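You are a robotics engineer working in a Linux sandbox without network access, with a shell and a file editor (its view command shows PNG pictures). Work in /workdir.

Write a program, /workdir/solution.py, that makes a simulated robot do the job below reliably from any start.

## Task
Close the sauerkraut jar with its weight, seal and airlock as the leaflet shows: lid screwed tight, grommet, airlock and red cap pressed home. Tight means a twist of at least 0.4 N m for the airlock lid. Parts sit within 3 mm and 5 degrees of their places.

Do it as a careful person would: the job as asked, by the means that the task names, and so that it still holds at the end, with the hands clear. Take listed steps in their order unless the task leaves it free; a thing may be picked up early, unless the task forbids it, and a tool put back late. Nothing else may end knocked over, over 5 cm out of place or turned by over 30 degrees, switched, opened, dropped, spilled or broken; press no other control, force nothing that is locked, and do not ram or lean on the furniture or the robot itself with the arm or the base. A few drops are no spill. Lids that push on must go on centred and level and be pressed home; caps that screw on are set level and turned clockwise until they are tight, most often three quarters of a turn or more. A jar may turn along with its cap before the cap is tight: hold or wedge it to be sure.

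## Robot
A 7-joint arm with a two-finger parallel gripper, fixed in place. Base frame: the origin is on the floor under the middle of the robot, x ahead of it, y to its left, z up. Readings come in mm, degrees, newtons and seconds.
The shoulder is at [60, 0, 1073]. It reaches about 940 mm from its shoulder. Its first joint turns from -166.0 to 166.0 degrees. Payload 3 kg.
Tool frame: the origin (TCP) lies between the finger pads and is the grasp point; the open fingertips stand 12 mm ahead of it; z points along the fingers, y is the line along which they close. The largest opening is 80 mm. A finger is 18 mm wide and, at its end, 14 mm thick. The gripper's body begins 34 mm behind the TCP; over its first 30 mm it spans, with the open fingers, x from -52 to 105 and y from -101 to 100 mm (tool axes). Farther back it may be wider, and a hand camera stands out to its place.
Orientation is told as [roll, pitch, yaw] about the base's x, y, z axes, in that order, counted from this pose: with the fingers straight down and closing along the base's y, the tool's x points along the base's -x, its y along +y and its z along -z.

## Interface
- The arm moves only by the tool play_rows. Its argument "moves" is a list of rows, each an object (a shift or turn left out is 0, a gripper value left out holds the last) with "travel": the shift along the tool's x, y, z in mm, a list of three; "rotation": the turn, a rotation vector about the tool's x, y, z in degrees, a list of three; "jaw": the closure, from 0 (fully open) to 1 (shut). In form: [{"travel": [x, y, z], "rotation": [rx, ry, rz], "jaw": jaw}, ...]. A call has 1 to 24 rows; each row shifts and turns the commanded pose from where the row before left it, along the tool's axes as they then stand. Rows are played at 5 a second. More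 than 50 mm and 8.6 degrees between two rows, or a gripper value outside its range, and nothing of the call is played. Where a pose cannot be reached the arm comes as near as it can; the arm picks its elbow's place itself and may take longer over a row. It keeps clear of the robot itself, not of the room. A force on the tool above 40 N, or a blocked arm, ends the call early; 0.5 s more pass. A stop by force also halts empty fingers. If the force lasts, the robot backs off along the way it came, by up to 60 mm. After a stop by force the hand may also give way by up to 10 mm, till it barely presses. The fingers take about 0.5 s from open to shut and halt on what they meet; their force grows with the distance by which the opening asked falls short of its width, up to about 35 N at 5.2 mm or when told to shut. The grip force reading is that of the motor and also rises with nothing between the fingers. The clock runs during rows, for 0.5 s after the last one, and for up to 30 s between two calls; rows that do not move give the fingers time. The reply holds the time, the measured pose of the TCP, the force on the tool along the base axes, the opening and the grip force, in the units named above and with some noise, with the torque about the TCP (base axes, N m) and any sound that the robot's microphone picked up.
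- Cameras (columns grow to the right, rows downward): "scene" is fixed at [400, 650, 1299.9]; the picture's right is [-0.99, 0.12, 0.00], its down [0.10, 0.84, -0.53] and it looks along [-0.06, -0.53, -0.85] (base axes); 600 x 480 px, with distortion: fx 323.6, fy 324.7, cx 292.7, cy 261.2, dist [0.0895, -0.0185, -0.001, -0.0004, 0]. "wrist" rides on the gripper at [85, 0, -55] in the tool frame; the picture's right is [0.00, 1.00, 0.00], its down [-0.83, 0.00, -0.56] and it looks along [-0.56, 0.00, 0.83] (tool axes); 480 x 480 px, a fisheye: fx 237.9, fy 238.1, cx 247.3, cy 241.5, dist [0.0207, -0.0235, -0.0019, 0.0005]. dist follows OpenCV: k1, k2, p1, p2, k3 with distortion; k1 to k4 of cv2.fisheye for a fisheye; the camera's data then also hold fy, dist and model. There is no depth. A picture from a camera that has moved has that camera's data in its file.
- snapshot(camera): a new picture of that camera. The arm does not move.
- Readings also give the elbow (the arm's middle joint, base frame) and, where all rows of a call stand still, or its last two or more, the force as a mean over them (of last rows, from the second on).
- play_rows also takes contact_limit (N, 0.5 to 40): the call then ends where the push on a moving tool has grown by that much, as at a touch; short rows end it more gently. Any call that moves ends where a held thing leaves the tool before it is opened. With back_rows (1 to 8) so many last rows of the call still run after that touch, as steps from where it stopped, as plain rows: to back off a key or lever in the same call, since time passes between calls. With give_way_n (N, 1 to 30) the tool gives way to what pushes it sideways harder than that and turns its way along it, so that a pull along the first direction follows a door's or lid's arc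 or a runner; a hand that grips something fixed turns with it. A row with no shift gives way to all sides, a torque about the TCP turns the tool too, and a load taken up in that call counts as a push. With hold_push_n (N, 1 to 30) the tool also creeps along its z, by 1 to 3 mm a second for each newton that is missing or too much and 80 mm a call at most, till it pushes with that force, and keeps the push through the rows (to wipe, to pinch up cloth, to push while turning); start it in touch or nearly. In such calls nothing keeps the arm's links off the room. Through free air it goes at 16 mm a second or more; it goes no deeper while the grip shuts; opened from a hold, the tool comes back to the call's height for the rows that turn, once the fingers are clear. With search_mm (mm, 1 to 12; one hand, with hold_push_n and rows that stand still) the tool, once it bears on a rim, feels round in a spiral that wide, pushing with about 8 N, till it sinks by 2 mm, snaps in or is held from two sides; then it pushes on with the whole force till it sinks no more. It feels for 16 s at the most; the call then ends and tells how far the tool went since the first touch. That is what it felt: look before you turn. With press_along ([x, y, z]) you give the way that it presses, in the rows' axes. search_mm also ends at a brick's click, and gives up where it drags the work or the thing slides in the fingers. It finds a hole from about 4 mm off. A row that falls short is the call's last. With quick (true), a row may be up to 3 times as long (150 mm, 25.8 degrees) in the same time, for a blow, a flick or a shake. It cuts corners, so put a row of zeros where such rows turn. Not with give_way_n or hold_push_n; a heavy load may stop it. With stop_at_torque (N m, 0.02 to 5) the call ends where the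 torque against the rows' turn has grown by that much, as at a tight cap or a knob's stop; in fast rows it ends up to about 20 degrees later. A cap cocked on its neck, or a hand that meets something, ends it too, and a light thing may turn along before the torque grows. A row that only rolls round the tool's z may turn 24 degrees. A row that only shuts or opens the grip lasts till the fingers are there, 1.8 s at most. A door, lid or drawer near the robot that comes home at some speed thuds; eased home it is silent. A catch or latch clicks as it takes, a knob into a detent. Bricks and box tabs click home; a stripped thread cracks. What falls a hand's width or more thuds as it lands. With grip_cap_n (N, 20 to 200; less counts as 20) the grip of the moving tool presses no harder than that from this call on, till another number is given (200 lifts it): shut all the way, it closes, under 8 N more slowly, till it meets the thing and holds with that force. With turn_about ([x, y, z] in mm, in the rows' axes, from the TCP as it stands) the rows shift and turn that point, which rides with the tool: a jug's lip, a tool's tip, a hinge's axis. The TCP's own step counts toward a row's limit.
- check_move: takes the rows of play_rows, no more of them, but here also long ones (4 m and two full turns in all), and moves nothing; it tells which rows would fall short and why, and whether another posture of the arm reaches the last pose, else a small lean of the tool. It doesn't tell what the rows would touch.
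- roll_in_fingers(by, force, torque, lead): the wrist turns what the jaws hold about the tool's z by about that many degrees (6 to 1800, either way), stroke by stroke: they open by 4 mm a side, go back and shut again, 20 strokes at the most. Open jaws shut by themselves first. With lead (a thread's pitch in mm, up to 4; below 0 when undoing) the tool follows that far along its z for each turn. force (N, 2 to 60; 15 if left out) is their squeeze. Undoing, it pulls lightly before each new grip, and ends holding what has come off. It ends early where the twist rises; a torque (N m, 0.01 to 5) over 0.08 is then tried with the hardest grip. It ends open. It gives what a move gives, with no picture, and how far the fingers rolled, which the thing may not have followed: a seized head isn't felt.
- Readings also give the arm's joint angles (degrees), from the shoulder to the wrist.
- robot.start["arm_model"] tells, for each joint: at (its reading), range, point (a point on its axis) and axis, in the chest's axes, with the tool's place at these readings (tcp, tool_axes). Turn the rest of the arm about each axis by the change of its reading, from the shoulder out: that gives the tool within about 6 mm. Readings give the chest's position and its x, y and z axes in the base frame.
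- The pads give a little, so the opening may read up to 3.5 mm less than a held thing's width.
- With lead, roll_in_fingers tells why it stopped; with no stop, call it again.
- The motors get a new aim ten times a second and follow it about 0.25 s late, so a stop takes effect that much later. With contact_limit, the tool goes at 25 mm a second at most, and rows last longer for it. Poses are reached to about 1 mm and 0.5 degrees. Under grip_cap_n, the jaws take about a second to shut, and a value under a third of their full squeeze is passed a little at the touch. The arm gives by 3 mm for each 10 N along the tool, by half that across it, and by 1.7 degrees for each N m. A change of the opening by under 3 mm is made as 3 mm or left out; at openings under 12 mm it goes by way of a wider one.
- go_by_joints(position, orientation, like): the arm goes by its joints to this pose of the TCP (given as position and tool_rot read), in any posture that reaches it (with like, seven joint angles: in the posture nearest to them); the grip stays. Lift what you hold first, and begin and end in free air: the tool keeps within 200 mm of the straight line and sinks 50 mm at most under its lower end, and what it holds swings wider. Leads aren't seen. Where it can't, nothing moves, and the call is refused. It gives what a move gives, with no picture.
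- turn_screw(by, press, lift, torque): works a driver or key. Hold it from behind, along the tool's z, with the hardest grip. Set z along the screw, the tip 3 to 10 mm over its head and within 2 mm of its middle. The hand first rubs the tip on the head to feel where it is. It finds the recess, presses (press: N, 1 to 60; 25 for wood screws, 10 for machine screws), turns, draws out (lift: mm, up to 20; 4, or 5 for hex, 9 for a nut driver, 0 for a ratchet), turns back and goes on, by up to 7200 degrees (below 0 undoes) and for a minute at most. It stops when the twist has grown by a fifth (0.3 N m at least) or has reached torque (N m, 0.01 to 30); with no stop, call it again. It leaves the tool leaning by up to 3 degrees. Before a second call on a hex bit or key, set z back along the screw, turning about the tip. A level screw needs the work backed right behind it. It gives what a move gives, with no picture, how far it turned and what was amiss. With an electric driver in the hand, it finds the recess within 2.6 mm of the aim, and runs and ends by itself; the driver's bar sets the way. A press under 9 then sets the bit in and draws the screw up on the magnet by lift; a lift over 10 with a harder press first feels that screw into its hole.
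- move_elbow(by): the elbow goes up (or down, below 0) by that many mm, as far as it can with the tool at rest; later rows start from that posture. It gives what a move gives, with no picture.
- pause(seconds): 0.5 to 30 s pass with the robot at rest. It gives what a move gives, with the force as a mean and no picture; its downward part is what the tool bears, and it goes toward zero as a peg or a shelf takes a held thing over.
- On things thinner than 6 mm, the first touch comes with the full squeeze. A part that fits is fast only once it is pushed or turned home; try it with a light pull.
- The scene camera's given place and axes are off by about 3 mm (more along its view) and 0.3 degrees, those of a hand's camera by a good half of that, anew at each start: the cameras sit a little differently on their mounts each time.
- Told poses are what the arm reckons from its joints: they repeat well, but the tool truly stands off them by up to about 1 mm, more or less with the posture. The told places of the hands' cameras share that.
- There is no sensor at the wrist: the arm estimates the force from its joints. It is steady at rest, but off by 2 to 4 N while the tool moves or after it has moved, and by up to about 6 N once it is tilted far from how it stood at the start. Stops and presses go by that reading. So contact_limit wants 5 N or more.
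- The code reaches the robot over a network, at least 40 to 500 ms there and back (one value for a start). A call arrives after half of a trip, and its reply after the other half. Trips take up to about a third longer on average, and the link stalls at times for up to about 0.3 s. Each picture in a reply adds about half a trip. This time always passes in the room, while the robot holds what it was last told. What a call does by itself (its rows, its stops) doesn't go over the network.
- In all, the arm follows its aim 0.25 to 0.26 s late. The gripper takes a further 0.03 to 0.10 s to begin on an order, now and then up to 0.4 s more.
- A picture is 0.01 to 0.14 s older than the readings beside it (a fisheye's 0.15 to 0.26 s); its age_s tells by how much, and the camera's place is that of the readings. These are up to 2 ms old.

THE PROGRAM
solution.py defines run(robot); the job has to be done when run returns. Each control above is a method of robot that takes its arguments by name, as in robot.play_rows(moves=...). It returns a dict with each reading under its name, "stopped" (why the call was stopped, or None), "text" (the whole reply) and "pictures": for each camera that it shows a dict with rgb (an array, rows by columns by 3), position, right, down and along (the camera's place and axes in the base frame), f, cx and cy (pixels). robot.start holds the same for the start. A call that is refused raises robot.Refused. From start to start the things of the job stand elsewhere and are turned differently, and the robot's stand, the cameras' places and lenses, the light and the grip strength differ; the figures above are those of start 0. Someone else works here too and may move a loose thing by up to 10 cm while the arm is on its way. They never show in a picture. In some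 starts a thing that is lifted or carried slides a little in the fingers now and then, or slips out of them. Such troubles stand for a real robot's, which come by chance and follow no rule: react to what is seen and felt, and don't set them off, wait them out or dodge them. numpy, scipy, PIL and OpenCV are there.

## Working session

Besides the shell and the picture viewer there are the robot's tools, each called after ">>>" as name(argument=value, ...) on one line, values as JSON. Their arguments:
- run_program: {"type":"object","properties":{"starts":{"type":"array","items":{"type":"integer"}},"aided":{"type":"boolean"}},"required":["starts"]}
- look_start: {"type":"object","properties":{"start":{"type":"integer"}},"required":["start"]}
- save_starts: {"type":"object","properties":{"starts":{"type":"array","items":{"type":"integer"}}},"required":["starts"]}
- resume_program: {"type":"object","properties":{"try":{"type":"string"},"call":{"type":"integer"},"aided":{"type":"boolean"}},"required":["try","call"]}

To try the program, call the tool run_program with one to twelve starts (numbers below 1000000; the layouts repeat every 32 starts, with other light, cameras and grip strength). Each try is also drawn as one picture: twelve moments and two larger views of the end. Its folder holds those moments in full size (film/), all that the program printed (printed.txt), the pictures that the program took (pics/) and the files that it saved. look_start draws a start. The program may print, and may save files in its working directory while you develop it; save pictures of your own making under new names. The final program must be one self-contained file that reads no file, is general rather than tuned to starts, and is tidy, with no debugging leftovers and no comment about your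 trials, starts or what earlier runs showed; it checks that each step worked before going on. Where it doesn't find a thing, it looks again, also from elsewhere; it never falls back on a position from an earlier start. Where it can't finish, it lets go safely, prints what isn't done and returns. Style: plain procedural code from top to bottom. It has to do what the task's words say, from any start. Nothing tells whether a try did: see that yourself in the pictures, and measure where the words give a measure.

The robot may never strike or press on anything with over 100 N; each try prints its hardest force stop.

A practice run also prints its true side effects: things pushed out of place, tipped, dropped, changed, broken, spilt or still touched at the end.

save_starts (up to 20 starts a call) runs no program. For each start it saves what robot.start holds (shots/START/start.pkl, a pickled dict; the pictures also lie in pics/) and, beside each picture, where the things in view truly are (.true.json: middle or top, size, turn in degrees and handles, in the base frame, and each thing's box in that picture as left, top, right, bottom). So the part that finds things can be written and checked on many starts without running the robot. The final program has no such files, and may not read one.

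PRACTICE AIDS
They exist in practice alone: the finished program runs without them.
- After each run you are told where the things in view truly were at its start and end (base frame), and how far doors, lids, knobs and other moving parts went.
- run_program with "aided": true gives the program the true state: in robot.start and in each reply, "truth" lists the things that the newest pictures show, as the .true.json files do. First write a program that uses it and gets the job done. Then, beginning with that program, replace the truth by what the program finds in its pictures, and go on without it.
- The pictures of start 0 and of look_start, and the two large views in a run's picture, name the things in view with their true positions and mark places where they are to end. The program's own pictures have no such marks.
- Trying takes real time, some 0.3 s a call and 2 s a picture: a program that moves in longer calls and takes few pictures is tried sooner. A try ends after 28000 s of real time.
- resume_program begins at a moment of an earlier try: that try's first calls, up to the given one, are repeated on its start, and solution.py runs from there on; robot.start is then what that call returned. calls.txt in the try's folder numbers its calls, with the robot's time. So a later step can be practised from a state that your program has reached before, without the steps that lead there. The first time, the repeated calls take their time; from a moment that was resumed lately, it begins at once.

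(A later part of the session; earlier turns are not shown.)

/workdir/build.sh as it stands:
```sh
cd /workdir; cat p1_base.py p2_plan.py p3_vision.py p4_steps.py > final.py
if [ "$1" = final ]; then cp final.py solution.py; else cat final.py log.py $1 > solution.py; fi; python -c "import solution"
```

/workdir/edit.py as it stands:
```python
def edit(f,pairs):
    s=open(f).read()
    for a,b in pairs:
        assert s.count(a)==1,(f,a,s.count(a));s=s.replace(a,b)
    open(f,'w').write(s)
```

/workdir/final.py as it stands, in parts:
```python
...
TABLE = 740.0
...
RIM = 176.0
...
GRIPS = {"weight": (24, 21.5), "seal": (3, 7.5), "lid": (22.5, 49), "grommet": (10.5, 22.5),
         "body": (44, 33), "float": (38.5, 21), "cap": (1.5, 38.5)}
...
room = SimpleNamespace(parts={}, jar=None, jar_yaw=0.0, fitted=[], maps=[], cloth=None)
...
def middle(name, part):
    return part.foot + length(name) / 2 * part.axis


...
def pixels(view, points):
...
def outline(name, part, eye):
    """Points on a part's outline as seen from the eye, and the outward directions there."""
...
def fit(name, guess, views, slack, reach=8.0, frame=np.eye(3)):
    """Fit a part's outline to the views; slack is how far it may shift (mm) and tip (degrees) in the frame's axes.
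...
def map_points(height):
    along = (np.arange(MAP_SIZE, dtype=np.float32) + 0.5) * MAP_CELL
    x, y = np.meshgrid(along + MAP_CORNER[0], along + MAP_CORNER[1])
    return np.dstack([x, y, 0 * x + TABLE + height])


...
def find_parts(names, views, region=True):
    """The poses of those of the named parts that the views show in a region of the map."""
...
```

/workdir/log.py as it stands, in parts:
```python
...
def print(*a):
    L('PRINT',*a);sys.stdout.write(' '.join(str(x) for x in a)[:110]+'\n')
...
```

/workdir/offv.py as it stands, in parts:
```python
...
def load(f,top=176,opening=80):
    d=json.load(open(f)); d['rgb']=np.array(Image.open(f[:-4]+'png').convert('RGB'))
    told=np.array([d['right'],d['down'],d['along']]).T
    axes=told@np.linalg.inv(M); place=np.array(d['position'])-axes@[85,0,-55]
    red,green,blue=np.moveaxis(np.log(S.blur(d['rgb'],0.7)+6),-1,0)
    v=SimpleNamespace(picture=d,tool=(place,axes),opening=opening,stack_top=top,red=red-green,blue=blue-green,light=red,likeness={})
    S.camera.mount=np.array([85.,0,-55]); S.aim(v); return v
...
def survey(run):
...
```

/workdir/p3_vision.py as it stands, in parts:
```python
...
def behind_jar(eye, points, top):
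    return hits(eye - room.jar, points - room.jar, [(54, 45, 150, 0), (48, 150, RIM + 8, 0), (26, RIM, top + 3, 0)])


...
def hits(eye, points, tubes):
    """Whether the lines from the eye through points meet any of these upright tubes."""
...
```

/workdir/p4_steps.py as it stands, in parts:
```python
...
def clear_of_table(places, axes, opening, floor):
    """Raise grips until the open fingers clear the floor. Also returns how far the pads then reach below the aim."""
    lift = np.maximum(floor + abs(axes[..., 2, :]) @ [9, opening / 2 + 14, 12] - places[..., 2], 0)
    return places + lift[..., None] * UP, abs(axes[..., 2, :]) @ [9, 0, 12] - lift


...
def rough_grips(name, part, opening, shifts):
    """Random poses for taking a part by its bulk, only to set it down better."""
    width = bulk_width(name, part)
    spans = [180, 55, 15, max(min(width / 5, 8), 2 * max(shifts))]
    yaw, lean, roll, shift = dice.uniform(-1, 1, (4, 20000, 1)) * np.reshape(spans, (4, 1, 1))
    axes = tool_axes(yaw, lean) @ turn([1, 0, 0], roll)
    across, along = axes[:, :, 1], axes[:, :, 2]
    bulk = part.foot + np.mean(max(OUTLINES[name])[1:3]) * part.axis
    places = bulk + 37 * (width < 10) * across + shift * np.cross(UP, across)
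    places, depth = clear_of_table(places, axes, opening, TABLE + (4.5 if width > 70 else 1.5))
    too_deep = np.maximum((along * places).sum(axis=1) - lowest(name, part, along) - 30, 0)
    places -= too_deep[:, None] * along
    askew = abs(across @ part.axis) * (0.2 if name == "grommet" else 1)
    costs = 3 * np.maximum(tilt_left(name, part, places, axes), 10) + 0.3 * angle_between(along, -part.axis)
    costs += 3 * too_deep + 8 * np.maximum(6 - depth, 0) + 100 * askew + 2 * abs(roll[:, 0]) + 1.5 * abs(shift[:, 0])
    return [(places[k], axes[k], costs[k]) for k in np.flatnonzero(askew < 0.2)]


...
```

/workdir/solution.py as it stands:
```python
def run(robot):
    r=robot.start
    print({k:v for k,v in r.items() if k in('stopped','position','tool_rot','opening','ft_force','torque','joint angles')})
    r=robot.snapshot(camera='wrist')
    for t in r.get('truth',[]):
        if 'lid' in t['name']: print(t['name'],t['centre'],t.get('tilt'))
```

View /workdir/tmp/m.png

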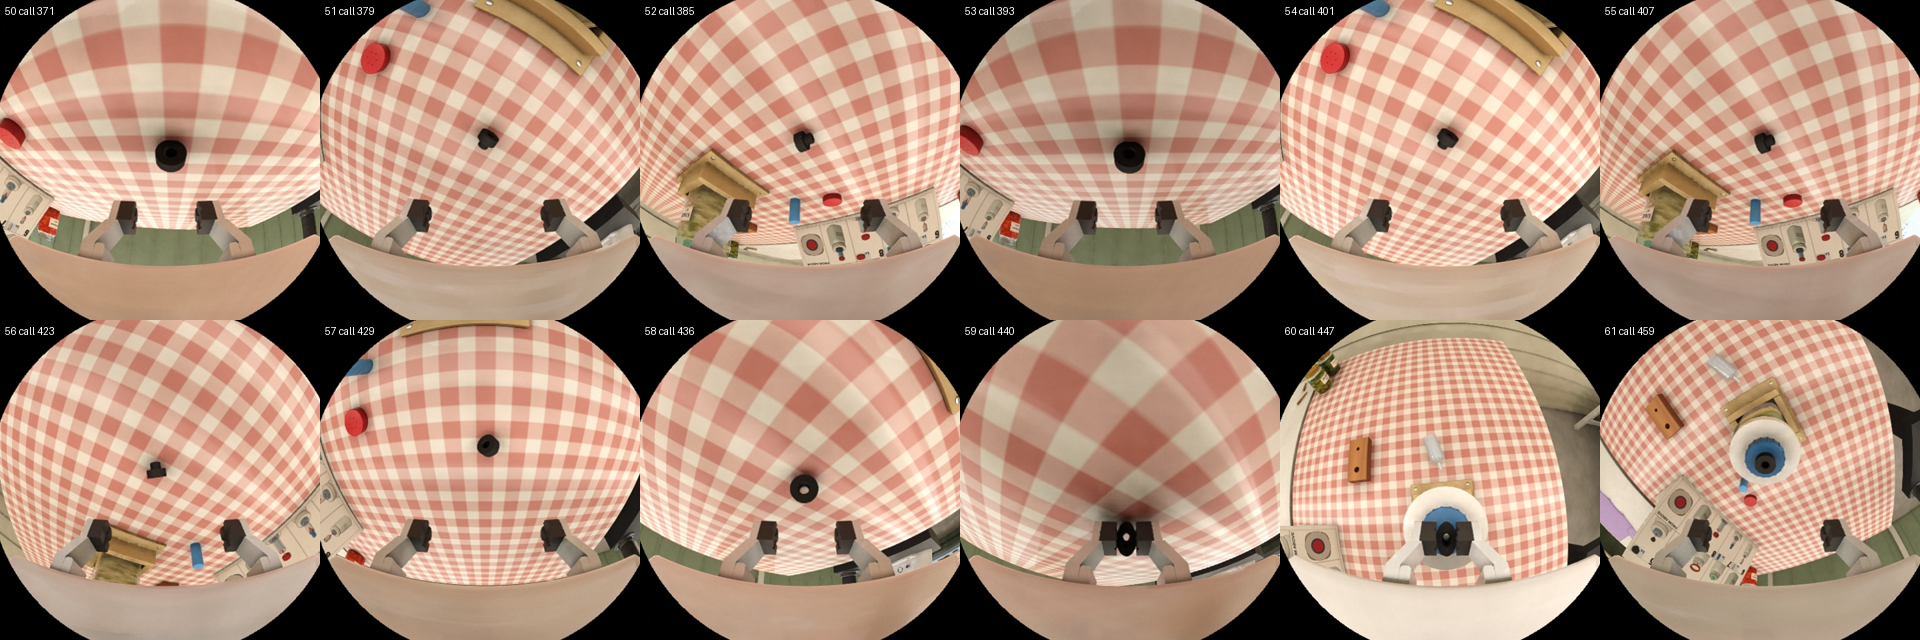

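>>> resume_program(try="085_start104046", call=180, aided=true)

```text
start 104046: the program ran to its end; ended at 345 s after 1 calls; force stops 0; side effects: none; picture: runs/086_start104046/film.png
truly, at the start (base frame, mm): glass pickling weight middle [8.0, 681.0, 758.0], turned -169.0 degrees; jar seal middle [143.0, 551.0, 746.0], turned -59.0 degrees; airlock float middle [243.0, 770.0, 765.0], turned -74.0 degrees; airlock lid middle [362.0, 796.0, 758.0], turned 176.0 degrees; rubber grommet middle [237.0, 631.0, 749.0], turned -41.0 degrees; airlock body middle [500.0, 652.0, 757.0], turned -166.0 degrees; airlock cap middle [171.0, 797.0, 746.0], turned -91.0 degrees
truly, at the end (base frame, mm): glass pickling weight middle [349.0, 645.0, 884.0], turned 161.0 degrees; jar seal middle [350.0, 646.0, 912.0], turned -73.0 degrees; airlock float middle [243.0, 770.0, 765.0], turned -74.0 degrees; airlock lid middle [339.0, 803.0, 758.0], turned 176.0 degrees; airlock body middle [500.0, 652.0, 757.0], turned -166.0 degrees; airlock cap middle [171.0, 797.0, 746.0], turned -91.0 degrees; sauerkraut jar middle [350.0, 645.0, 832.0], turned 0.0 degrees; drying block middle [510.0, 845.0, 752.0], turned 0.0 degrees; airlock leaflet middle [138.0, 1014.0, 873.0], turned 2.0 degrees
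{'stopped': 'stopped in row 9: the arm was blocked (hand on something outside); the commanded pose is now the measured one', 'position': [336.8, 802.2, 784.0], 'tool_rot': [-0.2, 22.9, -119.7], 'ft_force': [-0.5, -1.8, -0.4], 'torque': [0.24, -0.14, 0.15], 'opening': 55.6, 'joint angles': [89.2, 77.8, -34.4, 50.8, 40.4, 37.7, -182.0]}
airlock lid [339.0, 803.0, 758.0] 0
```

```bash
cd /workdir; cat > t75.py <<'EOF'
from offv import *
import cv2
np.set_printoptions(precision=2,suppress=True)
run='runs/085_start104046'
survey(run); S.room.fitted=['weight','seal','lid']; print(S.room.jar)
F=sorted(glob.glob(run+'/pics/*_wrist.json'),key=lambda f:int(f.split('/')[-1].split('_')[0]))[1:]
tiles=[]
for a,b,c in ((48,49,50),(51,52,53),(56,57,58)):
    V=[load(F[a],200),load(F[b],200)]
    p=S.find_parts(['grommet'],V,np.linalg.norm(S.map_points(0)-[170,620,740],axis=-1)<170)['grommet']
    v=load(F[c],200,40); q=S.fit('grommet',p,[v],(2,2,.3,0,0,3))
    print(round(p.score,2),S.middle('grommet',p),p.axis,'check',round(q.score,2),S.middle('grommet',q)-S.middle('grommet',p))
    for w in V+[v]:
        u=S.pixels(w,S.outline('grommet',p,w.eye)[0][None])[0]; c0=u.mean(axis=0).astype(int)-40
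        im=cv2.resize(w.picture['rgb'][c0[1]:c0[1]+80,c0[0]:c0[0]+80],(320,320),interpolation=cv2.INTER_CUBIC)
        for x,y in (u-c0+.5)*4: cv2.circle(im,(int(x),int(y)),1,(0,255,0),-1)
        tiles.append(im)
Image.fromarray(np.vstack([np.hstack(tiles[k:k+3]) for k in (0,3,6)])).save('tmp/m.png')
EOF
python t75.py; sed -i "s/'lid' in/'grommet' in/" solution.py
```

```text
[349.65 644.19 740.  ]
0.85 [136.61 626.2  751.47] [ 1.   -0.05  0.  ] check 0.0 [0. 0. 0.]
0.84 [136.82 625.99 751.42] [ 1.   -0.04  0.  ] check 0.0 [0. 0. 0.]
0.79 [121.81 614.43 749.86] [0.66 0.53 0.53] check 0.98 [-0.48 -0.55  0.  ]
```

View /workdir/tmp/m.png

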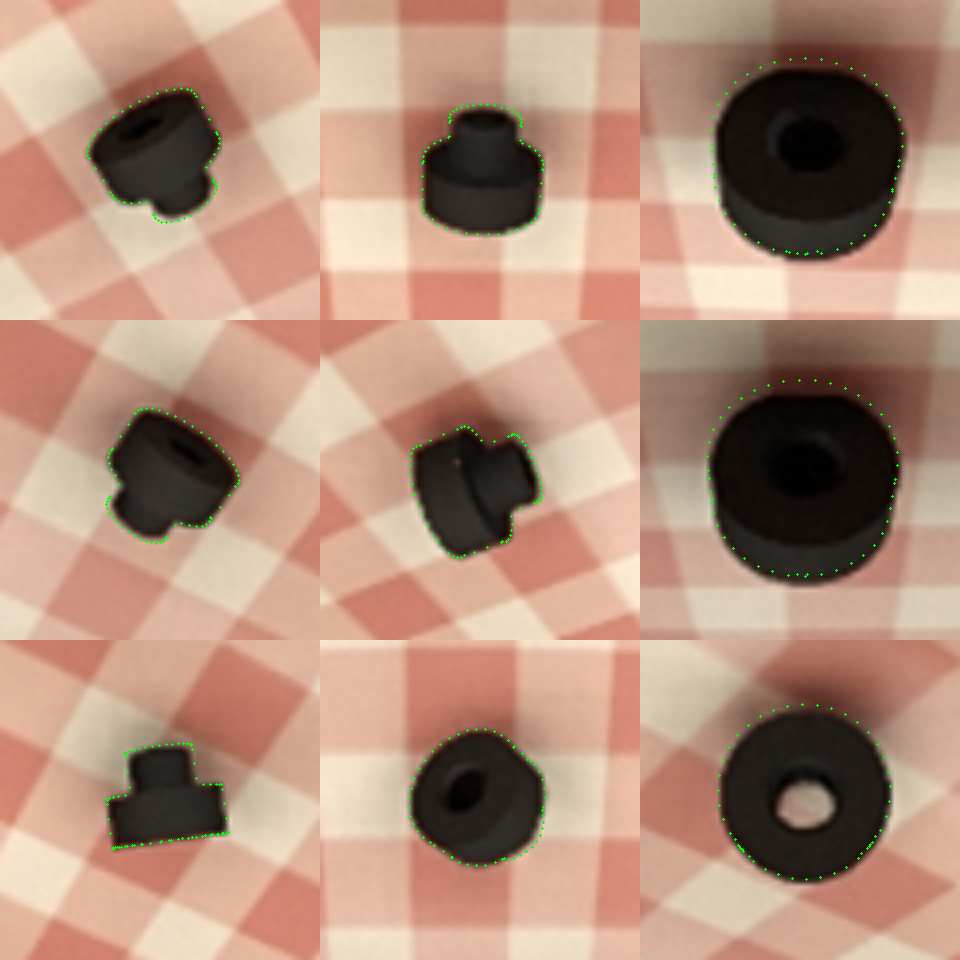

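```bash
cd /workdir; python - <<'EOF'
from edit import edit
edit('p3_vision.py',[('''    return hits(eye - room.jar, points - room.jar, [(54, 45, 150, 0), (48, 150, RIM + 8, 0), (26, RIM, top + 3, 0)])
''','''    """Whether the jar hides these low points; only as much of it as lies below the eye can do so."""
    level, tubes = eye[2] - TABLE, [(54, 45, 150), (48, 150, RIM + 8), (26, RIM, top + 3)]
    below = [(radius, low, min(high, level), 0) for radius, low, high in tubes if low < level]
    return hits(eye - room.jar, points - room.jar, below)
''')])
edit('p4_steps.py',[('''    places, depth = clear_of_table(places, axes, opening, TABLE + (4.5 if width > 70 else 1.5))
''','''    floor = GRIPS["lid"][0] if name == "lid" else 4.5 if width > 70 else 1.5
    places, depth = clear_of_table(places, axes, opening, TABLE + floor)
''')])
EOF
sh build.sh final; python t75.py; awk 'length>120' solution.py | wc -l; grep -l "has moved" runs/0{58,59,63,72,73,85}_*/printed.txt | xargs grep -c "has moved"
```

```text
[349.65 644.19 740.  ]
0.85 [136.61 626.2  751.47] [ 1.   -0.05  0.  ] check 0.93 [-0.94 -0.43  0.02]
0.84 [136.82 625.99 751.42] [ 1.   -0.04  0.  ] check 0.9 [-1.38 -0.21  0.03]
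0.79 [121.81 614.43 749.86] [0.66 0.53 0.53] check 0.98 [-0.48 -0.55  0.  ]
0
runs/058_start11284/printed.txt:1
runs/058_start4132/printed.txt:1
runs/058_start5157/printed.txt:1
runs/058_start9234/printed.txt:1
runs/059_start21026/printed.txt:1
runs/059_start24009/printed.txt:1
runs/059_start26027/printed.txt:1
runs/059_start28013/printed.txt:1
runs/059_start31024/printed.txt:1
runs/063_start33049/printed.txt:1
runs/063_start34042/printed.txt:1
runs/063_start35035/printed.txt:1
runs/063_start39039/printed.txt:1
runs/072_start78024/printed.txt:1
runs/072_start79017/printed.txt:1
runs/073_start82027/printed.txt:1
runs/073_start88049/printed.txt:1
runs/073_start92053/printed.txt:1
runs/085_start104046/printed.txt:3
runs/085_start93046/printed.txt:1
runs/085_start96057/printed.txt:1
```

```bash
cd /workdir; cp solution.py tmp/final_087.py; python -c "
print([ (105000+1000*k)//32*32+32+l for k,l in enumerate([14,0,1,2,14,3,4,5,8,14,9,10])])
print([ (117000+1000*k)//32*32+32+l for k,l in enumerate([6,7,11,12,13,15,16,17,18,19,20,21])])
print([ (129000+1000*k)//32*32+32+l for k,l in enumerate([22,23,24,25,26,27,28,29,30,31,2,3])])"
```

```text
[105038, 106016, 107009, 108034, 109038, 110019, 111012, 112037, 113032, 114030, 115017, 116042]
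[117030, 118023, 119019, 120044, 121037, 122031, 123024, 124049, 125042, 126035, 127028, 128053]
[129046, 130039, 131032, 132057, 133050, 134043, 135036, 136061, 137054, 138047, 139010, 140035]
```

>>> run_program(starts=[105038,106016,107009,108034,109038,110019,111012,112037,113032,114030,115017,116042])

```text
start 105038: the program ran to its end; ended at 906 s after 363 calls; force stops 0; side effects: none; picture: runs/087_start105038/film.png
truly, at the start (base frame, mm): glass pickling weight middle [8.0, 681.0, 758.0], turned -169.0 degrees; jar seal middle [143.0, 551.0, 746.0], turned -59.0 degrees; airlock float middle [243.0, 770.0, 765.0], turned -74.0 degrees; airlock lid middle [362.0, 796.0, 758.0], turned 176.0 degrees; rubber grommet middle [237.0, 631.0, 749.0], turned -41.0 degrees; airlock body middle [500.0, 652.0, 757.0], turned -166.0 degrees; airlock cap middle [171.0, 797.0, 746.0], turned -91.0 degrees
truly, at the end (base frame, mm): glass pickling weight middle [349.0, 645.0, 884.0], turned 161.0 degrees; jar seal middle [350.0, 644.0, 912.0], turned -74.0 degrees; airlock float middle [243.0, 770.0, 765.0], turned -74.0 degrees; airlock lid middle [420.0, 765.0, 758.0], turned 168.0 degrees; rubber grommet middle [237.0, 631.0, 749.0], turned -41.0 degrees; airlock body middle [500.0, 652.0, 757.0], turned -166.0 degrees; airlock cap middle [171.0, 797.0, 746.0], turned -91.0 degrees; sauerkraut jar middle [350.0, 645.0, 832.0], turned 0.0 degrees; drying block middle [510.0, 845.0, 752.0], turned 0.0 degrees
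weight: seen 1.2 mm from its place
seal: seen 0.3 mm from its place
Trouble with the lid: there is no clear way
Trouble with the lid: there is no clear way
Trouble with the lid: there is no clear way
Trouble with the lid: there is no clear way
Trouble with the lid: there is no clear way
Trouble with the lid: there is no clear way
Not done: lid, grommet, body, float, cap

start 106016: the program ran to its end; ended at 984 s after 542 calls; force stops 0; side effects: none; picture: runs/087_start106016/film.png
truly, at the start (base frame, mm): glass pickling weight middle [829.0, 188.0, 758.0], turned -85.0 degrees; jar seal middle [760.0, 427.0, 746.0], turned -129.0 degrees; airlock float middle [666.0, 476.0, 765.0], turned 8.0 degrees; airlock lid middle [648.0, -45.0, 758.0], turned -5.0 degrees; rubber grommet middle [722.0, 192.0, 749.0], turned -58.0 degrees; airlock body middle [736.0, 291.0, 760.0], turned 50.0 degrees; airlock cap middle [408.0, 347.0, 746.0], turned -100.0 degrees
truly, at the end (base frame, mm): glass pickling weight middle [646.0, 200.0, 884.0], turned -74.0 degrees; airlock lid middle [645.0, 200.0, 921.0], turned -166.0 degrees; airlock body middle [645.0, 200.0, 974.0], turned -77.0 degrees; airlock cap middle [645.0, 200.0, 1013.0], turned -115.0 degrees; sauerkraut jar middle [645.0, 200.0, 832.0], turned -95.0 degrees
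weight: seen 1.1 mm from its place
Trouble with the seal: the seal has moved
seal: seen 0.1 mm from its place
lid: tight at 0.84 N m
lid: seen 0.4 mm from its place
grommet: seen 0.2 mm from its place
body: seen 1.1 mm from its place
float: seen 0.7 mm from its place
cap: seen 0.2 mm from its place
The jar is closed

start 107009: the program ran to its end; ended at 820 s after 499 calls; force stops 0; side effects: none; picture: runs/087_start107009/film.png
truly, at the start (base frame, mm): glass pickling weight middle [825.0, 250.0, 758.0], turned 95.0 degrees; jar seal middle [581.0, 276.0, 746.0], turned -163.0 degrees; airlock float middle [668.0, 277.0, 765.0], turned -47.0 degrees; airlock lid middle [773.0, -181.0, 758.0], turned -28.0 degrees; rubber grommet middle [811.0, 101.0, 749.0], turned -80.0 degrees; airlock body middle [872.0, 2.0, 757.0], turned -74.0 degrees; airlock cap middle [662.0, 135.0, 746.0], turned -172.0 degrees
truly, at the end (base frame, mm): glass pickling weight middle [695.0, 1.0, 884.0], turned 76.0 degrees; airlock lid middle [695.0, 0.0, 921.0], turned 158.0 degrees; rubber grommet middle [695.0, 0.0, 940.0], turned -102.0 degrees; airlock body middle [695.0, 0.0, 974.0], turned -101.0 degrees; airlock cap middle [695.0, 0.0, 1013.0], turned 173.0 degrees; sauerkraut jar middle [695.0, 0.0, 832.0], turned -94.0 degrees
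weight: seen 1.3 mm from its place
seal: seen 0.4 mm from its place
lid: tight at 0.83 N m
lid: seen 0.4 mm from its place
grommet: seen 0.6 mm from its place
body: seen 1.0 mm from its place
float: seen 1.1 mm from its place
cap: seen 1.1 mm from its place
The jar is closed

start 108034: the program ran to its end; ended at 925 s after 556 calls; force stops 0; side effects: none; picture: runs/087_start108034/film.png
truly, at the start (base frame, mm): glass pickling weight middle [234.0, 489.0, 758.0], turned -85.0 degrees; jar seal middle [651.0, 554.0, 746.0], turned -59.0 degrees; airlock float middle [390.0, 312.0, 765.0], turned 95.0 degrees; airlock lid middle [868.0, 325.0, 758.0], turned -138.0 degrees; rubber grommet middle [601.0, 581.0, 750.0], turned -46.0 degrees; airlock body middle [653.0, 304.0, 757.0], turned 114.0 degrees; airlock cap middle [291.0, 630.0, 746.0], turned 75.0 degrees; sauerkraut jar middle [491.0, 421.0, 832.0], turned -45.0 degrees
truly, at the end (base frame, mm): glass pickling weight middle [493.0, 421.0, 884.0], turned -105.0 degrees; airlock lid middle [491.0, 421.0, 921.0], turned -32.0 degrees; airlock body middle [491.0, 421.0, 974.0], turned -96.0 degrees; airlock cap middle [491.0, 421.0, 1013.0], turned 60.0 degrees; sauerkraut jar middle [491.0, 421.0, 832.0], turned -50.0 degrees
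weight: seen 1.0 mm from its place
seal: seen 0.8 mm from its place
lid: tight at 0.78 N m
lid: seen 1.6 mm from its place
grommet: seen 1.0 mm from its place
Trouble with the body: the body has moved
body: seen 0.4 mm from its place
float: seen 1.1 mm from its place
cap: seen 1.1 mm from its place
The jar is closed

start 109038: the program ran to its end; ended at 1441 s after 683 calls; force stops 0; side effects: none; picture: runs/087_start109038/film.png
truly, at the start (base frame, mm): glass pickling weight middle [8.0, 681.0, 758.0], turned -169.0 degrees; jar seal middle [143.0, 551.0, 746.0], turned -59.0 degrees; airlock float middle [243.0, 770.0, 765.0], turned -74.0 degrees; airlock lid middle [362.0, 796.0, 758.0], turned 176.0 degrees; rubber grommet middle [237.0, 631.0, 749.0], turned -41.0 degrees; airlock body middle [500.0, 652.0, 757.0], turned -166.0 degrees; airlock cap middle [171.0, 797.0, 746.0], turned -91.0 degrees
truly, at the end (base frame, mm): airlock lid middle [350.0, 645.0, 921.0], turned -4.0 degrees; airlock body middle [350.0, 645.0, 974.0], turned 149.0 degrees; airlock cap middle [350.0, 645.0, 1013.0], turned -106.0 degrees; sauerkraut jar middle [350.0, 645.0, 832.0], turned -5.0 degrees
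weight: seen 0.5 mm from its place
seal: seen 0.2 mm from its place
Trouble with the lid: there is no clear way
Trouble with the lid: there is no clear way
Trouble with the lid: there is no clear way
lid: tight at 0.84 N m
lid: seen 1.3 mm from its place
grommet: seen 1.2 mm from its place
body: seen 0.1 mm from its place
float: seen 1.2 mm from its place
cap: seen 1.2 mm from its place
The jar is closed

start 110019: the program ran to its end; ended at 782 s after 523 calls; force stops 0; side effects: none; picture: runs/087_start110019/film.png
truly, at the start (base frame, mm): glass pickling weight middle [711.0, 412.0, 758.0], turned -155.0 degrees; jar seal middle [479.0, 425.0, 746.0], turned -128.0 degrees; airlock float middle [826.0, 107.0, 765.0], turned -133.0 degrees; airlock lid middle [644.0, -5.0, 758.0], turned -128.0 degrees; rubber grommet middle [813.0, -104.0, 749.0], turned -8.0 degrees; airlock body middle [801.0, 21.0, 757.0], turned 55.0 degrees; airlock cap middle [491.0, 277.0, 746.0], turned -122.0 degrees; sauerkraut jar middle [695.0, 150.0, 832.0], turned -90.0 degrees
truly, at the end (base frame, mm): glass pickling weight middle [696.0, 150.0, 884.0], turned -174.0 degrees; airlock lid middle [695.0, 150.0, 921.0], turned 56.0 degrees; airlock body middle [695.0, 150.0, 974.0], turned -95.0 degrees; airlock cap middle [695.0, 150.0, 1013.0], turned -137.0 degrees; sauerkraut jar middle [695.0, 150.0, 832.0], turned -95.0 degrees
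weight: seen 1.2 mm from its place
seal: seen 0.2 mm from its place
lid: tight at 0.78 N m
lid: seen 0.7 mm from its place
grommet: seen 0.7 mm from its place
body: seen 1.4 mm from its place
float: seen 0.6 mm from its place
cap: seen 0.2 mm from its place
The jar is closed

start 111012: the program ran to its end; ended at 719 s after 456 calls; force stops 0; side effects: none; picture: runs/087_start111012/film.png
truly, at the start (base frame, mm): glass pickling weight middle [791.0, 272.0, 758.0], turned 126.0 degrees; jar seal middle [576.0, 377.0, 746.0], turned -45.0 degrees; airlock float middle [821.0, 143.0, 765.0], turned -149.0 degrees; airlock lid middle [546.0, -247.0, 758.0], turned 34.0 degrees; rubber grommet middle [708.0, 67.0, 749.0], turned 125.0 degrees; airlock body middle [696.0, -389.0, 757.0], turned 164.0 degrees; airlock cap middle [719.0, -105.0, 746.0], turned -48.0 degrees; sauerkraut jar middle [595.0, 0.0, 832.0], turned -90.0 degrees
truly, at the end (base frame, mm): glass pickling weight middle [596.0, 0.0, 884.0], turned 106.0 degrees; airlock lid middle [595.0, 0.0, 921.0], turned -126.0 degrees; rubber grommet middle [595.0, 0.0, 941.0], turned 113.0 degrees; airlock body middle [595.0, 0.0, 974.0], turned 57.0 degrees; airlock cap middle [595.0, 0.0, 1013.0], turned -33.0 degrees; sauerkraut jar middle [595.0, 0.0, 832.0], turned -95.0 degrees
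weight: seen 0.9 mm from its place
seal: seen 0.1 mm from its place
lid: tight at 0.86 N m
lid: seen 0.5 mm from its place
grommet: seen 0.7 mm from its place
body: seen 0.4 mm from its place
float: seen 0.3 mm from its place
cap: seen 0.5 mm from its place
The jar is closed

start 112037: the program ran to its end; ended at 867 s after 504 calls; force stops 0; side effects: none; picture: runs/087_start112037/film.png
truly, at the start (base frame, mm): glass pickling weight middle [406.0, 250.0, 758.0], turned -58.0 degrees; jar seal middle [750.0, 475.0, 746.0], turned -165.0 degrees; airlock float middle [597.0, 386.0, 765.0], turned 174.0 degrees; airlock lid middle [754.0, 179.0, 758.0], turned -176.0 degrees; rubber grommet middle [798.0, 292.0, 749.0], turned -97.0 degrees; airlock body middle [607.0, 15.0, 757.0], turned -94.0 degrees; airlock cap middle [529.0, 434.0, 746.0], turned 148.0 degrees; sauerkraut jar middle [595.0, 200.0, 832.0], turned -90.0 degrees
truly, at the end (base frame, mm): glass pickling weight middle [594.0, 200.0, 884.0], turned -89.0 degrees; airlock lid middle [595.0, 200.0, 921.0], turned -11.0 degrees; rubber grommet middle [595.0, 200.0, 940.0], turned -93.0 degrees; airlock body middle [595.0, 200.0, 974.0], turned -77.0 degrees; airlock cap middle [595.0, 200.0, 1013.0], turned 98.0 degrees; sauerkraut jar middle [595.0, 200.0, 832.0], turned -95.0 degrees
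weight: seen 1.8 mm from its place
seal: seen 0.6 mm from its place
lid: tight at 0.84 N m
lid: seen 0.1 mm from its place
grommet: seen 1.0 mm from its place
body: seen 1.8 mm from its place
float: seen 0.9 mm from its place
Trouble with the cap: stopped in row 1: the held thing left the tool; the commanded pose is now the measured one
cap: seen 0.5 mm from its place
The jar is closed

start 113032: the program ran to its end; ended at 1569 s after 1571 calls; force stops 0; side effects: kj cap is still touched; picture: runs/087_start113032/film.png
truly, at the start (base frame, mm): glass pickling weight middle [486.0, 68.0, 758.0], turned -17.0 degrees; jar seal middle [708.0, 213.0, 746.0], turned 110.0 degrees; airlock float middle [586.0, 205.0, 765.0], turned 25.0 degrees; airlock lid middle [599.0, -197.0, 758.0], turned 94.0 degrees; rubber grommet middle [861.0, -145.0, 749.0], turned 27.0 degrees; airlock body middle [814.0, 63.0, 757.0], turned 119.0 degrees; airlock cap middle [374.0, 155.0, 746.0], turned -128.0 degrees; sauerkraut jar middle [595.0, 0.0, 832.0], turned -90.0 degrees
truly, at the end (base frame, mm): glass pickling weight middle [595.0, -1.0, 884.0], turned 69.0 degrees; airlock lid middle [595.0, 0.0, 921.0], turned -77.0 degrees; airlock body middle [595.0, 0.0, 974.0], turned 83.0 degrees; airlock cap middle [370.0, 151.0, 987.0], turned -128.0 degrees; sauerkraut jar middle [595.0, 0.0, 832.0], turned -95.0 degrees
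weight: seen 0.8 mm from its place
seal: seen 0.2 mm from its place
lid: tight at 0.72 N m
lid: seen 0.9 mm from its place
grommet: seen 0.8 mm from its place
body: seen 1.0 mm from its place
float: seen 0.8 mm from its place
Trouble with the cap: there is no clear way
While backing off: there is no clear way
While backing off: there is no clear way
Trouble with the cap: there is no clear way
While backing off: there is no clear way
While backing off: there is no clear way
Trouble with the cap: there is no clear way
While backing off: there is no clear way
While backing off: there is no clear way
Trouble with the cap: there is no clear way
While backing off: there is no clear way
While backing off: there is no clear way
Trouble with the cap: there is no clear way
While backing off: there is no clear way
While backing off: there is no clear way
Trouble with the cap: there is no clear way
While backing off: there is no clear way
While backing off: there is no clear way
Trouble with the cap: there is no clear way
While backing off: there is no clear way
While backing off: there is no clear way
Trouble with the cap: there is no clear way
While backing off: there is no clear way
While backing off: there is no clear way
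Trouble with the cap: there is no clear way
While backing off: there is no clear way
While backing off: there is no clear way
Trouble with the cap: there is no clear way
While backing off: there is no clear way
While backing off: there is no clear way
Trouble with the cap: there is no clear way
While backing off: there is no clear way
While backing off: there is no clear way
Trouble with the cap: there is no clear way
While backing off: there is no clear way
While backing off: there is no clear way
Not done: cap

start 114030: the program ran to its end; ended at 972 s after 484 calls; force stops 0; side effects: none; picture: runs/087_start114030/film.png
truly, at the start (base frame, mm): glass pickling weight middle [8.0, 681.0, 758.0], turned -169.0 degrees; jar seal middle [143.0, 551.0, 746.0], turned -59.0 degrees; airlock float middle [243.0, 770.0, 765.0], turned -74.0 degrees; airlock lid middle [362.0, 796.0, 758.0], turned 176.0 degrees; rubber grommet middle [237.0, 631.0, 749.0], turned -41.0 degrees; airlock body middle [500.0, 652.0, 757.0], turned -166.0 degrees; airlock cap middle [171.0, 797.0, 746.0], turned -91.0 degrees
truly, at the end (base frame, mm): airlock lid middle [350.0, 645.0, 921.0], turned -36.0 degrees; airlock body middle [350.0, 645.0, 974.0], turned 161.0 degrees; airlock cap middle [350.0, 645.0, 1013.0], turned -106.0 degrees; sauerkraut jar middle [350.0, 645.0, 832.0], turned -5.0 degrees
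weight: seen 0.9 mm from its place
seal: seen 0.8 mm from its place
lid: tight at 0.90 N m
lid: seen 0.6 mm from its place
grommet: seen 0.3 mm from its place
body: seen 0.9 mm from its place
float: seen 0.7 mm from its place
cap: seen 0.8 mm from its place
The jar is closed

start 115017: the program ran to its end; ended at 853 s after 487 calls; force stops 0; side effects: none; picture: runs/087_start115017/film.png
truly, at the start (base frame, mm): glass pickling weight middle [637.0, 148.0, 758.0], turned 85.0 degrees; jar seal middle [749.0, 251.0, 746.0], turned -46.0 degrees; airlock float middle [759.0, 42.0, 765.0], turned 7.0 degrees; airlock lid middle [596.0, -163.0, 758.0], turned -128.0 degrees; rubber grommet middle [780.0, -129.0, 749.0], turned -19.0 degrees; airlock body middle [723.0, -235.0, 757.0], turned 34.0 degrees; airlock cap middle [448.0, 323.0, 746.0], turned 40.0 degrees; sauerkraut jar middle [645.0, 0.0, 832.0], turned -90.0 degrees
truly, at the end (base frame, mm): glass pickling weight middle [644.0, 1.0, 884.0], turned 66.0 degrees; airlock lid middle [645.0, 0.0, 921.0], turned 56.0 degrees; airlock body middle [645.0, 0.0, 974.0], turned 93.0 degrees; airlock cap middle [645.0, 0.0, 1013.0], turned -18.0 degrees; sauerkraut jar middle [645.0, 0.0, 832.0], turned -94.0 degrees
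weight: seen 1.4 mm from its place
seal: seen 0.0 mm from its place
lid: tight at 0.97 N m
lid: seen 0.6 mm from its place
grommet: seen 0.1 mm from its place
body: seen 0.4 mm from its place
float: seen 0.2 mm from its place
cap: seen 0.5 mm from its place
The jar is closed

start 116042: the program ran to its end; ended at 836 s after 499 calls; force stops 0; side effects: none; picture: runs/087_start116042/film.png
truly, at the start (base frame, mm): glass pickling weight middle [178.0, 749.0, 758.0], turned 0.0 degrees; jar seal middle [369.0, 685.0, 746.0], turned -50.0 degrees; airlock float middle [301.0, 581.0, 765.0], turned 37.0 degrees; airlock lid middle [580.0, 246.0, 758.0], turned -65.0 degrees; rubber grommet middle [638.0, 597.0, 749.0], turned 37.0 degrees; airlock body middle [738.0, 359.0, 757.0], turned 43.0 degrees; airlock cap middle [246.0, 429.0, 746.0], turned -92.0 degrees; sauerkraut jar middle [421.0, 491.0, 832.0], turned -45.0 degrees
truly, at the end (base frame, mm): glass pickling weight middle [421.0, 491.0, 884.0], turned -35.0 degrees; airlock lid middle [421.0, 491.0, 921.0], turned 135.0 degrees; rubber grommet middle [421.0, 491.0, 941.0], turned 38.0 degrees; airlock body middle [421.0, 491.0, 974.0], turned -31.0 degrees; airlock cap middle [421.0, 491.0, 1013.0], turned -92.0 degrees; sauerkraut jar middle [421.0, 491.0, 832.0], turned -50.0 degrees
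Trouble with the weight: the weight has moved
weight: seen 0.6 mm from its place
seal: seen 0.1 mm from its place
lid: tight at 0.94 N m
lid: seen 0.5 mm from its place
grommet: seen 0.5 mm from its place
body: seen 1.1 mm from its place
float: seen 0.4 mm from its place
cap: seen 0.6 mm from its place
The jar is closed
```

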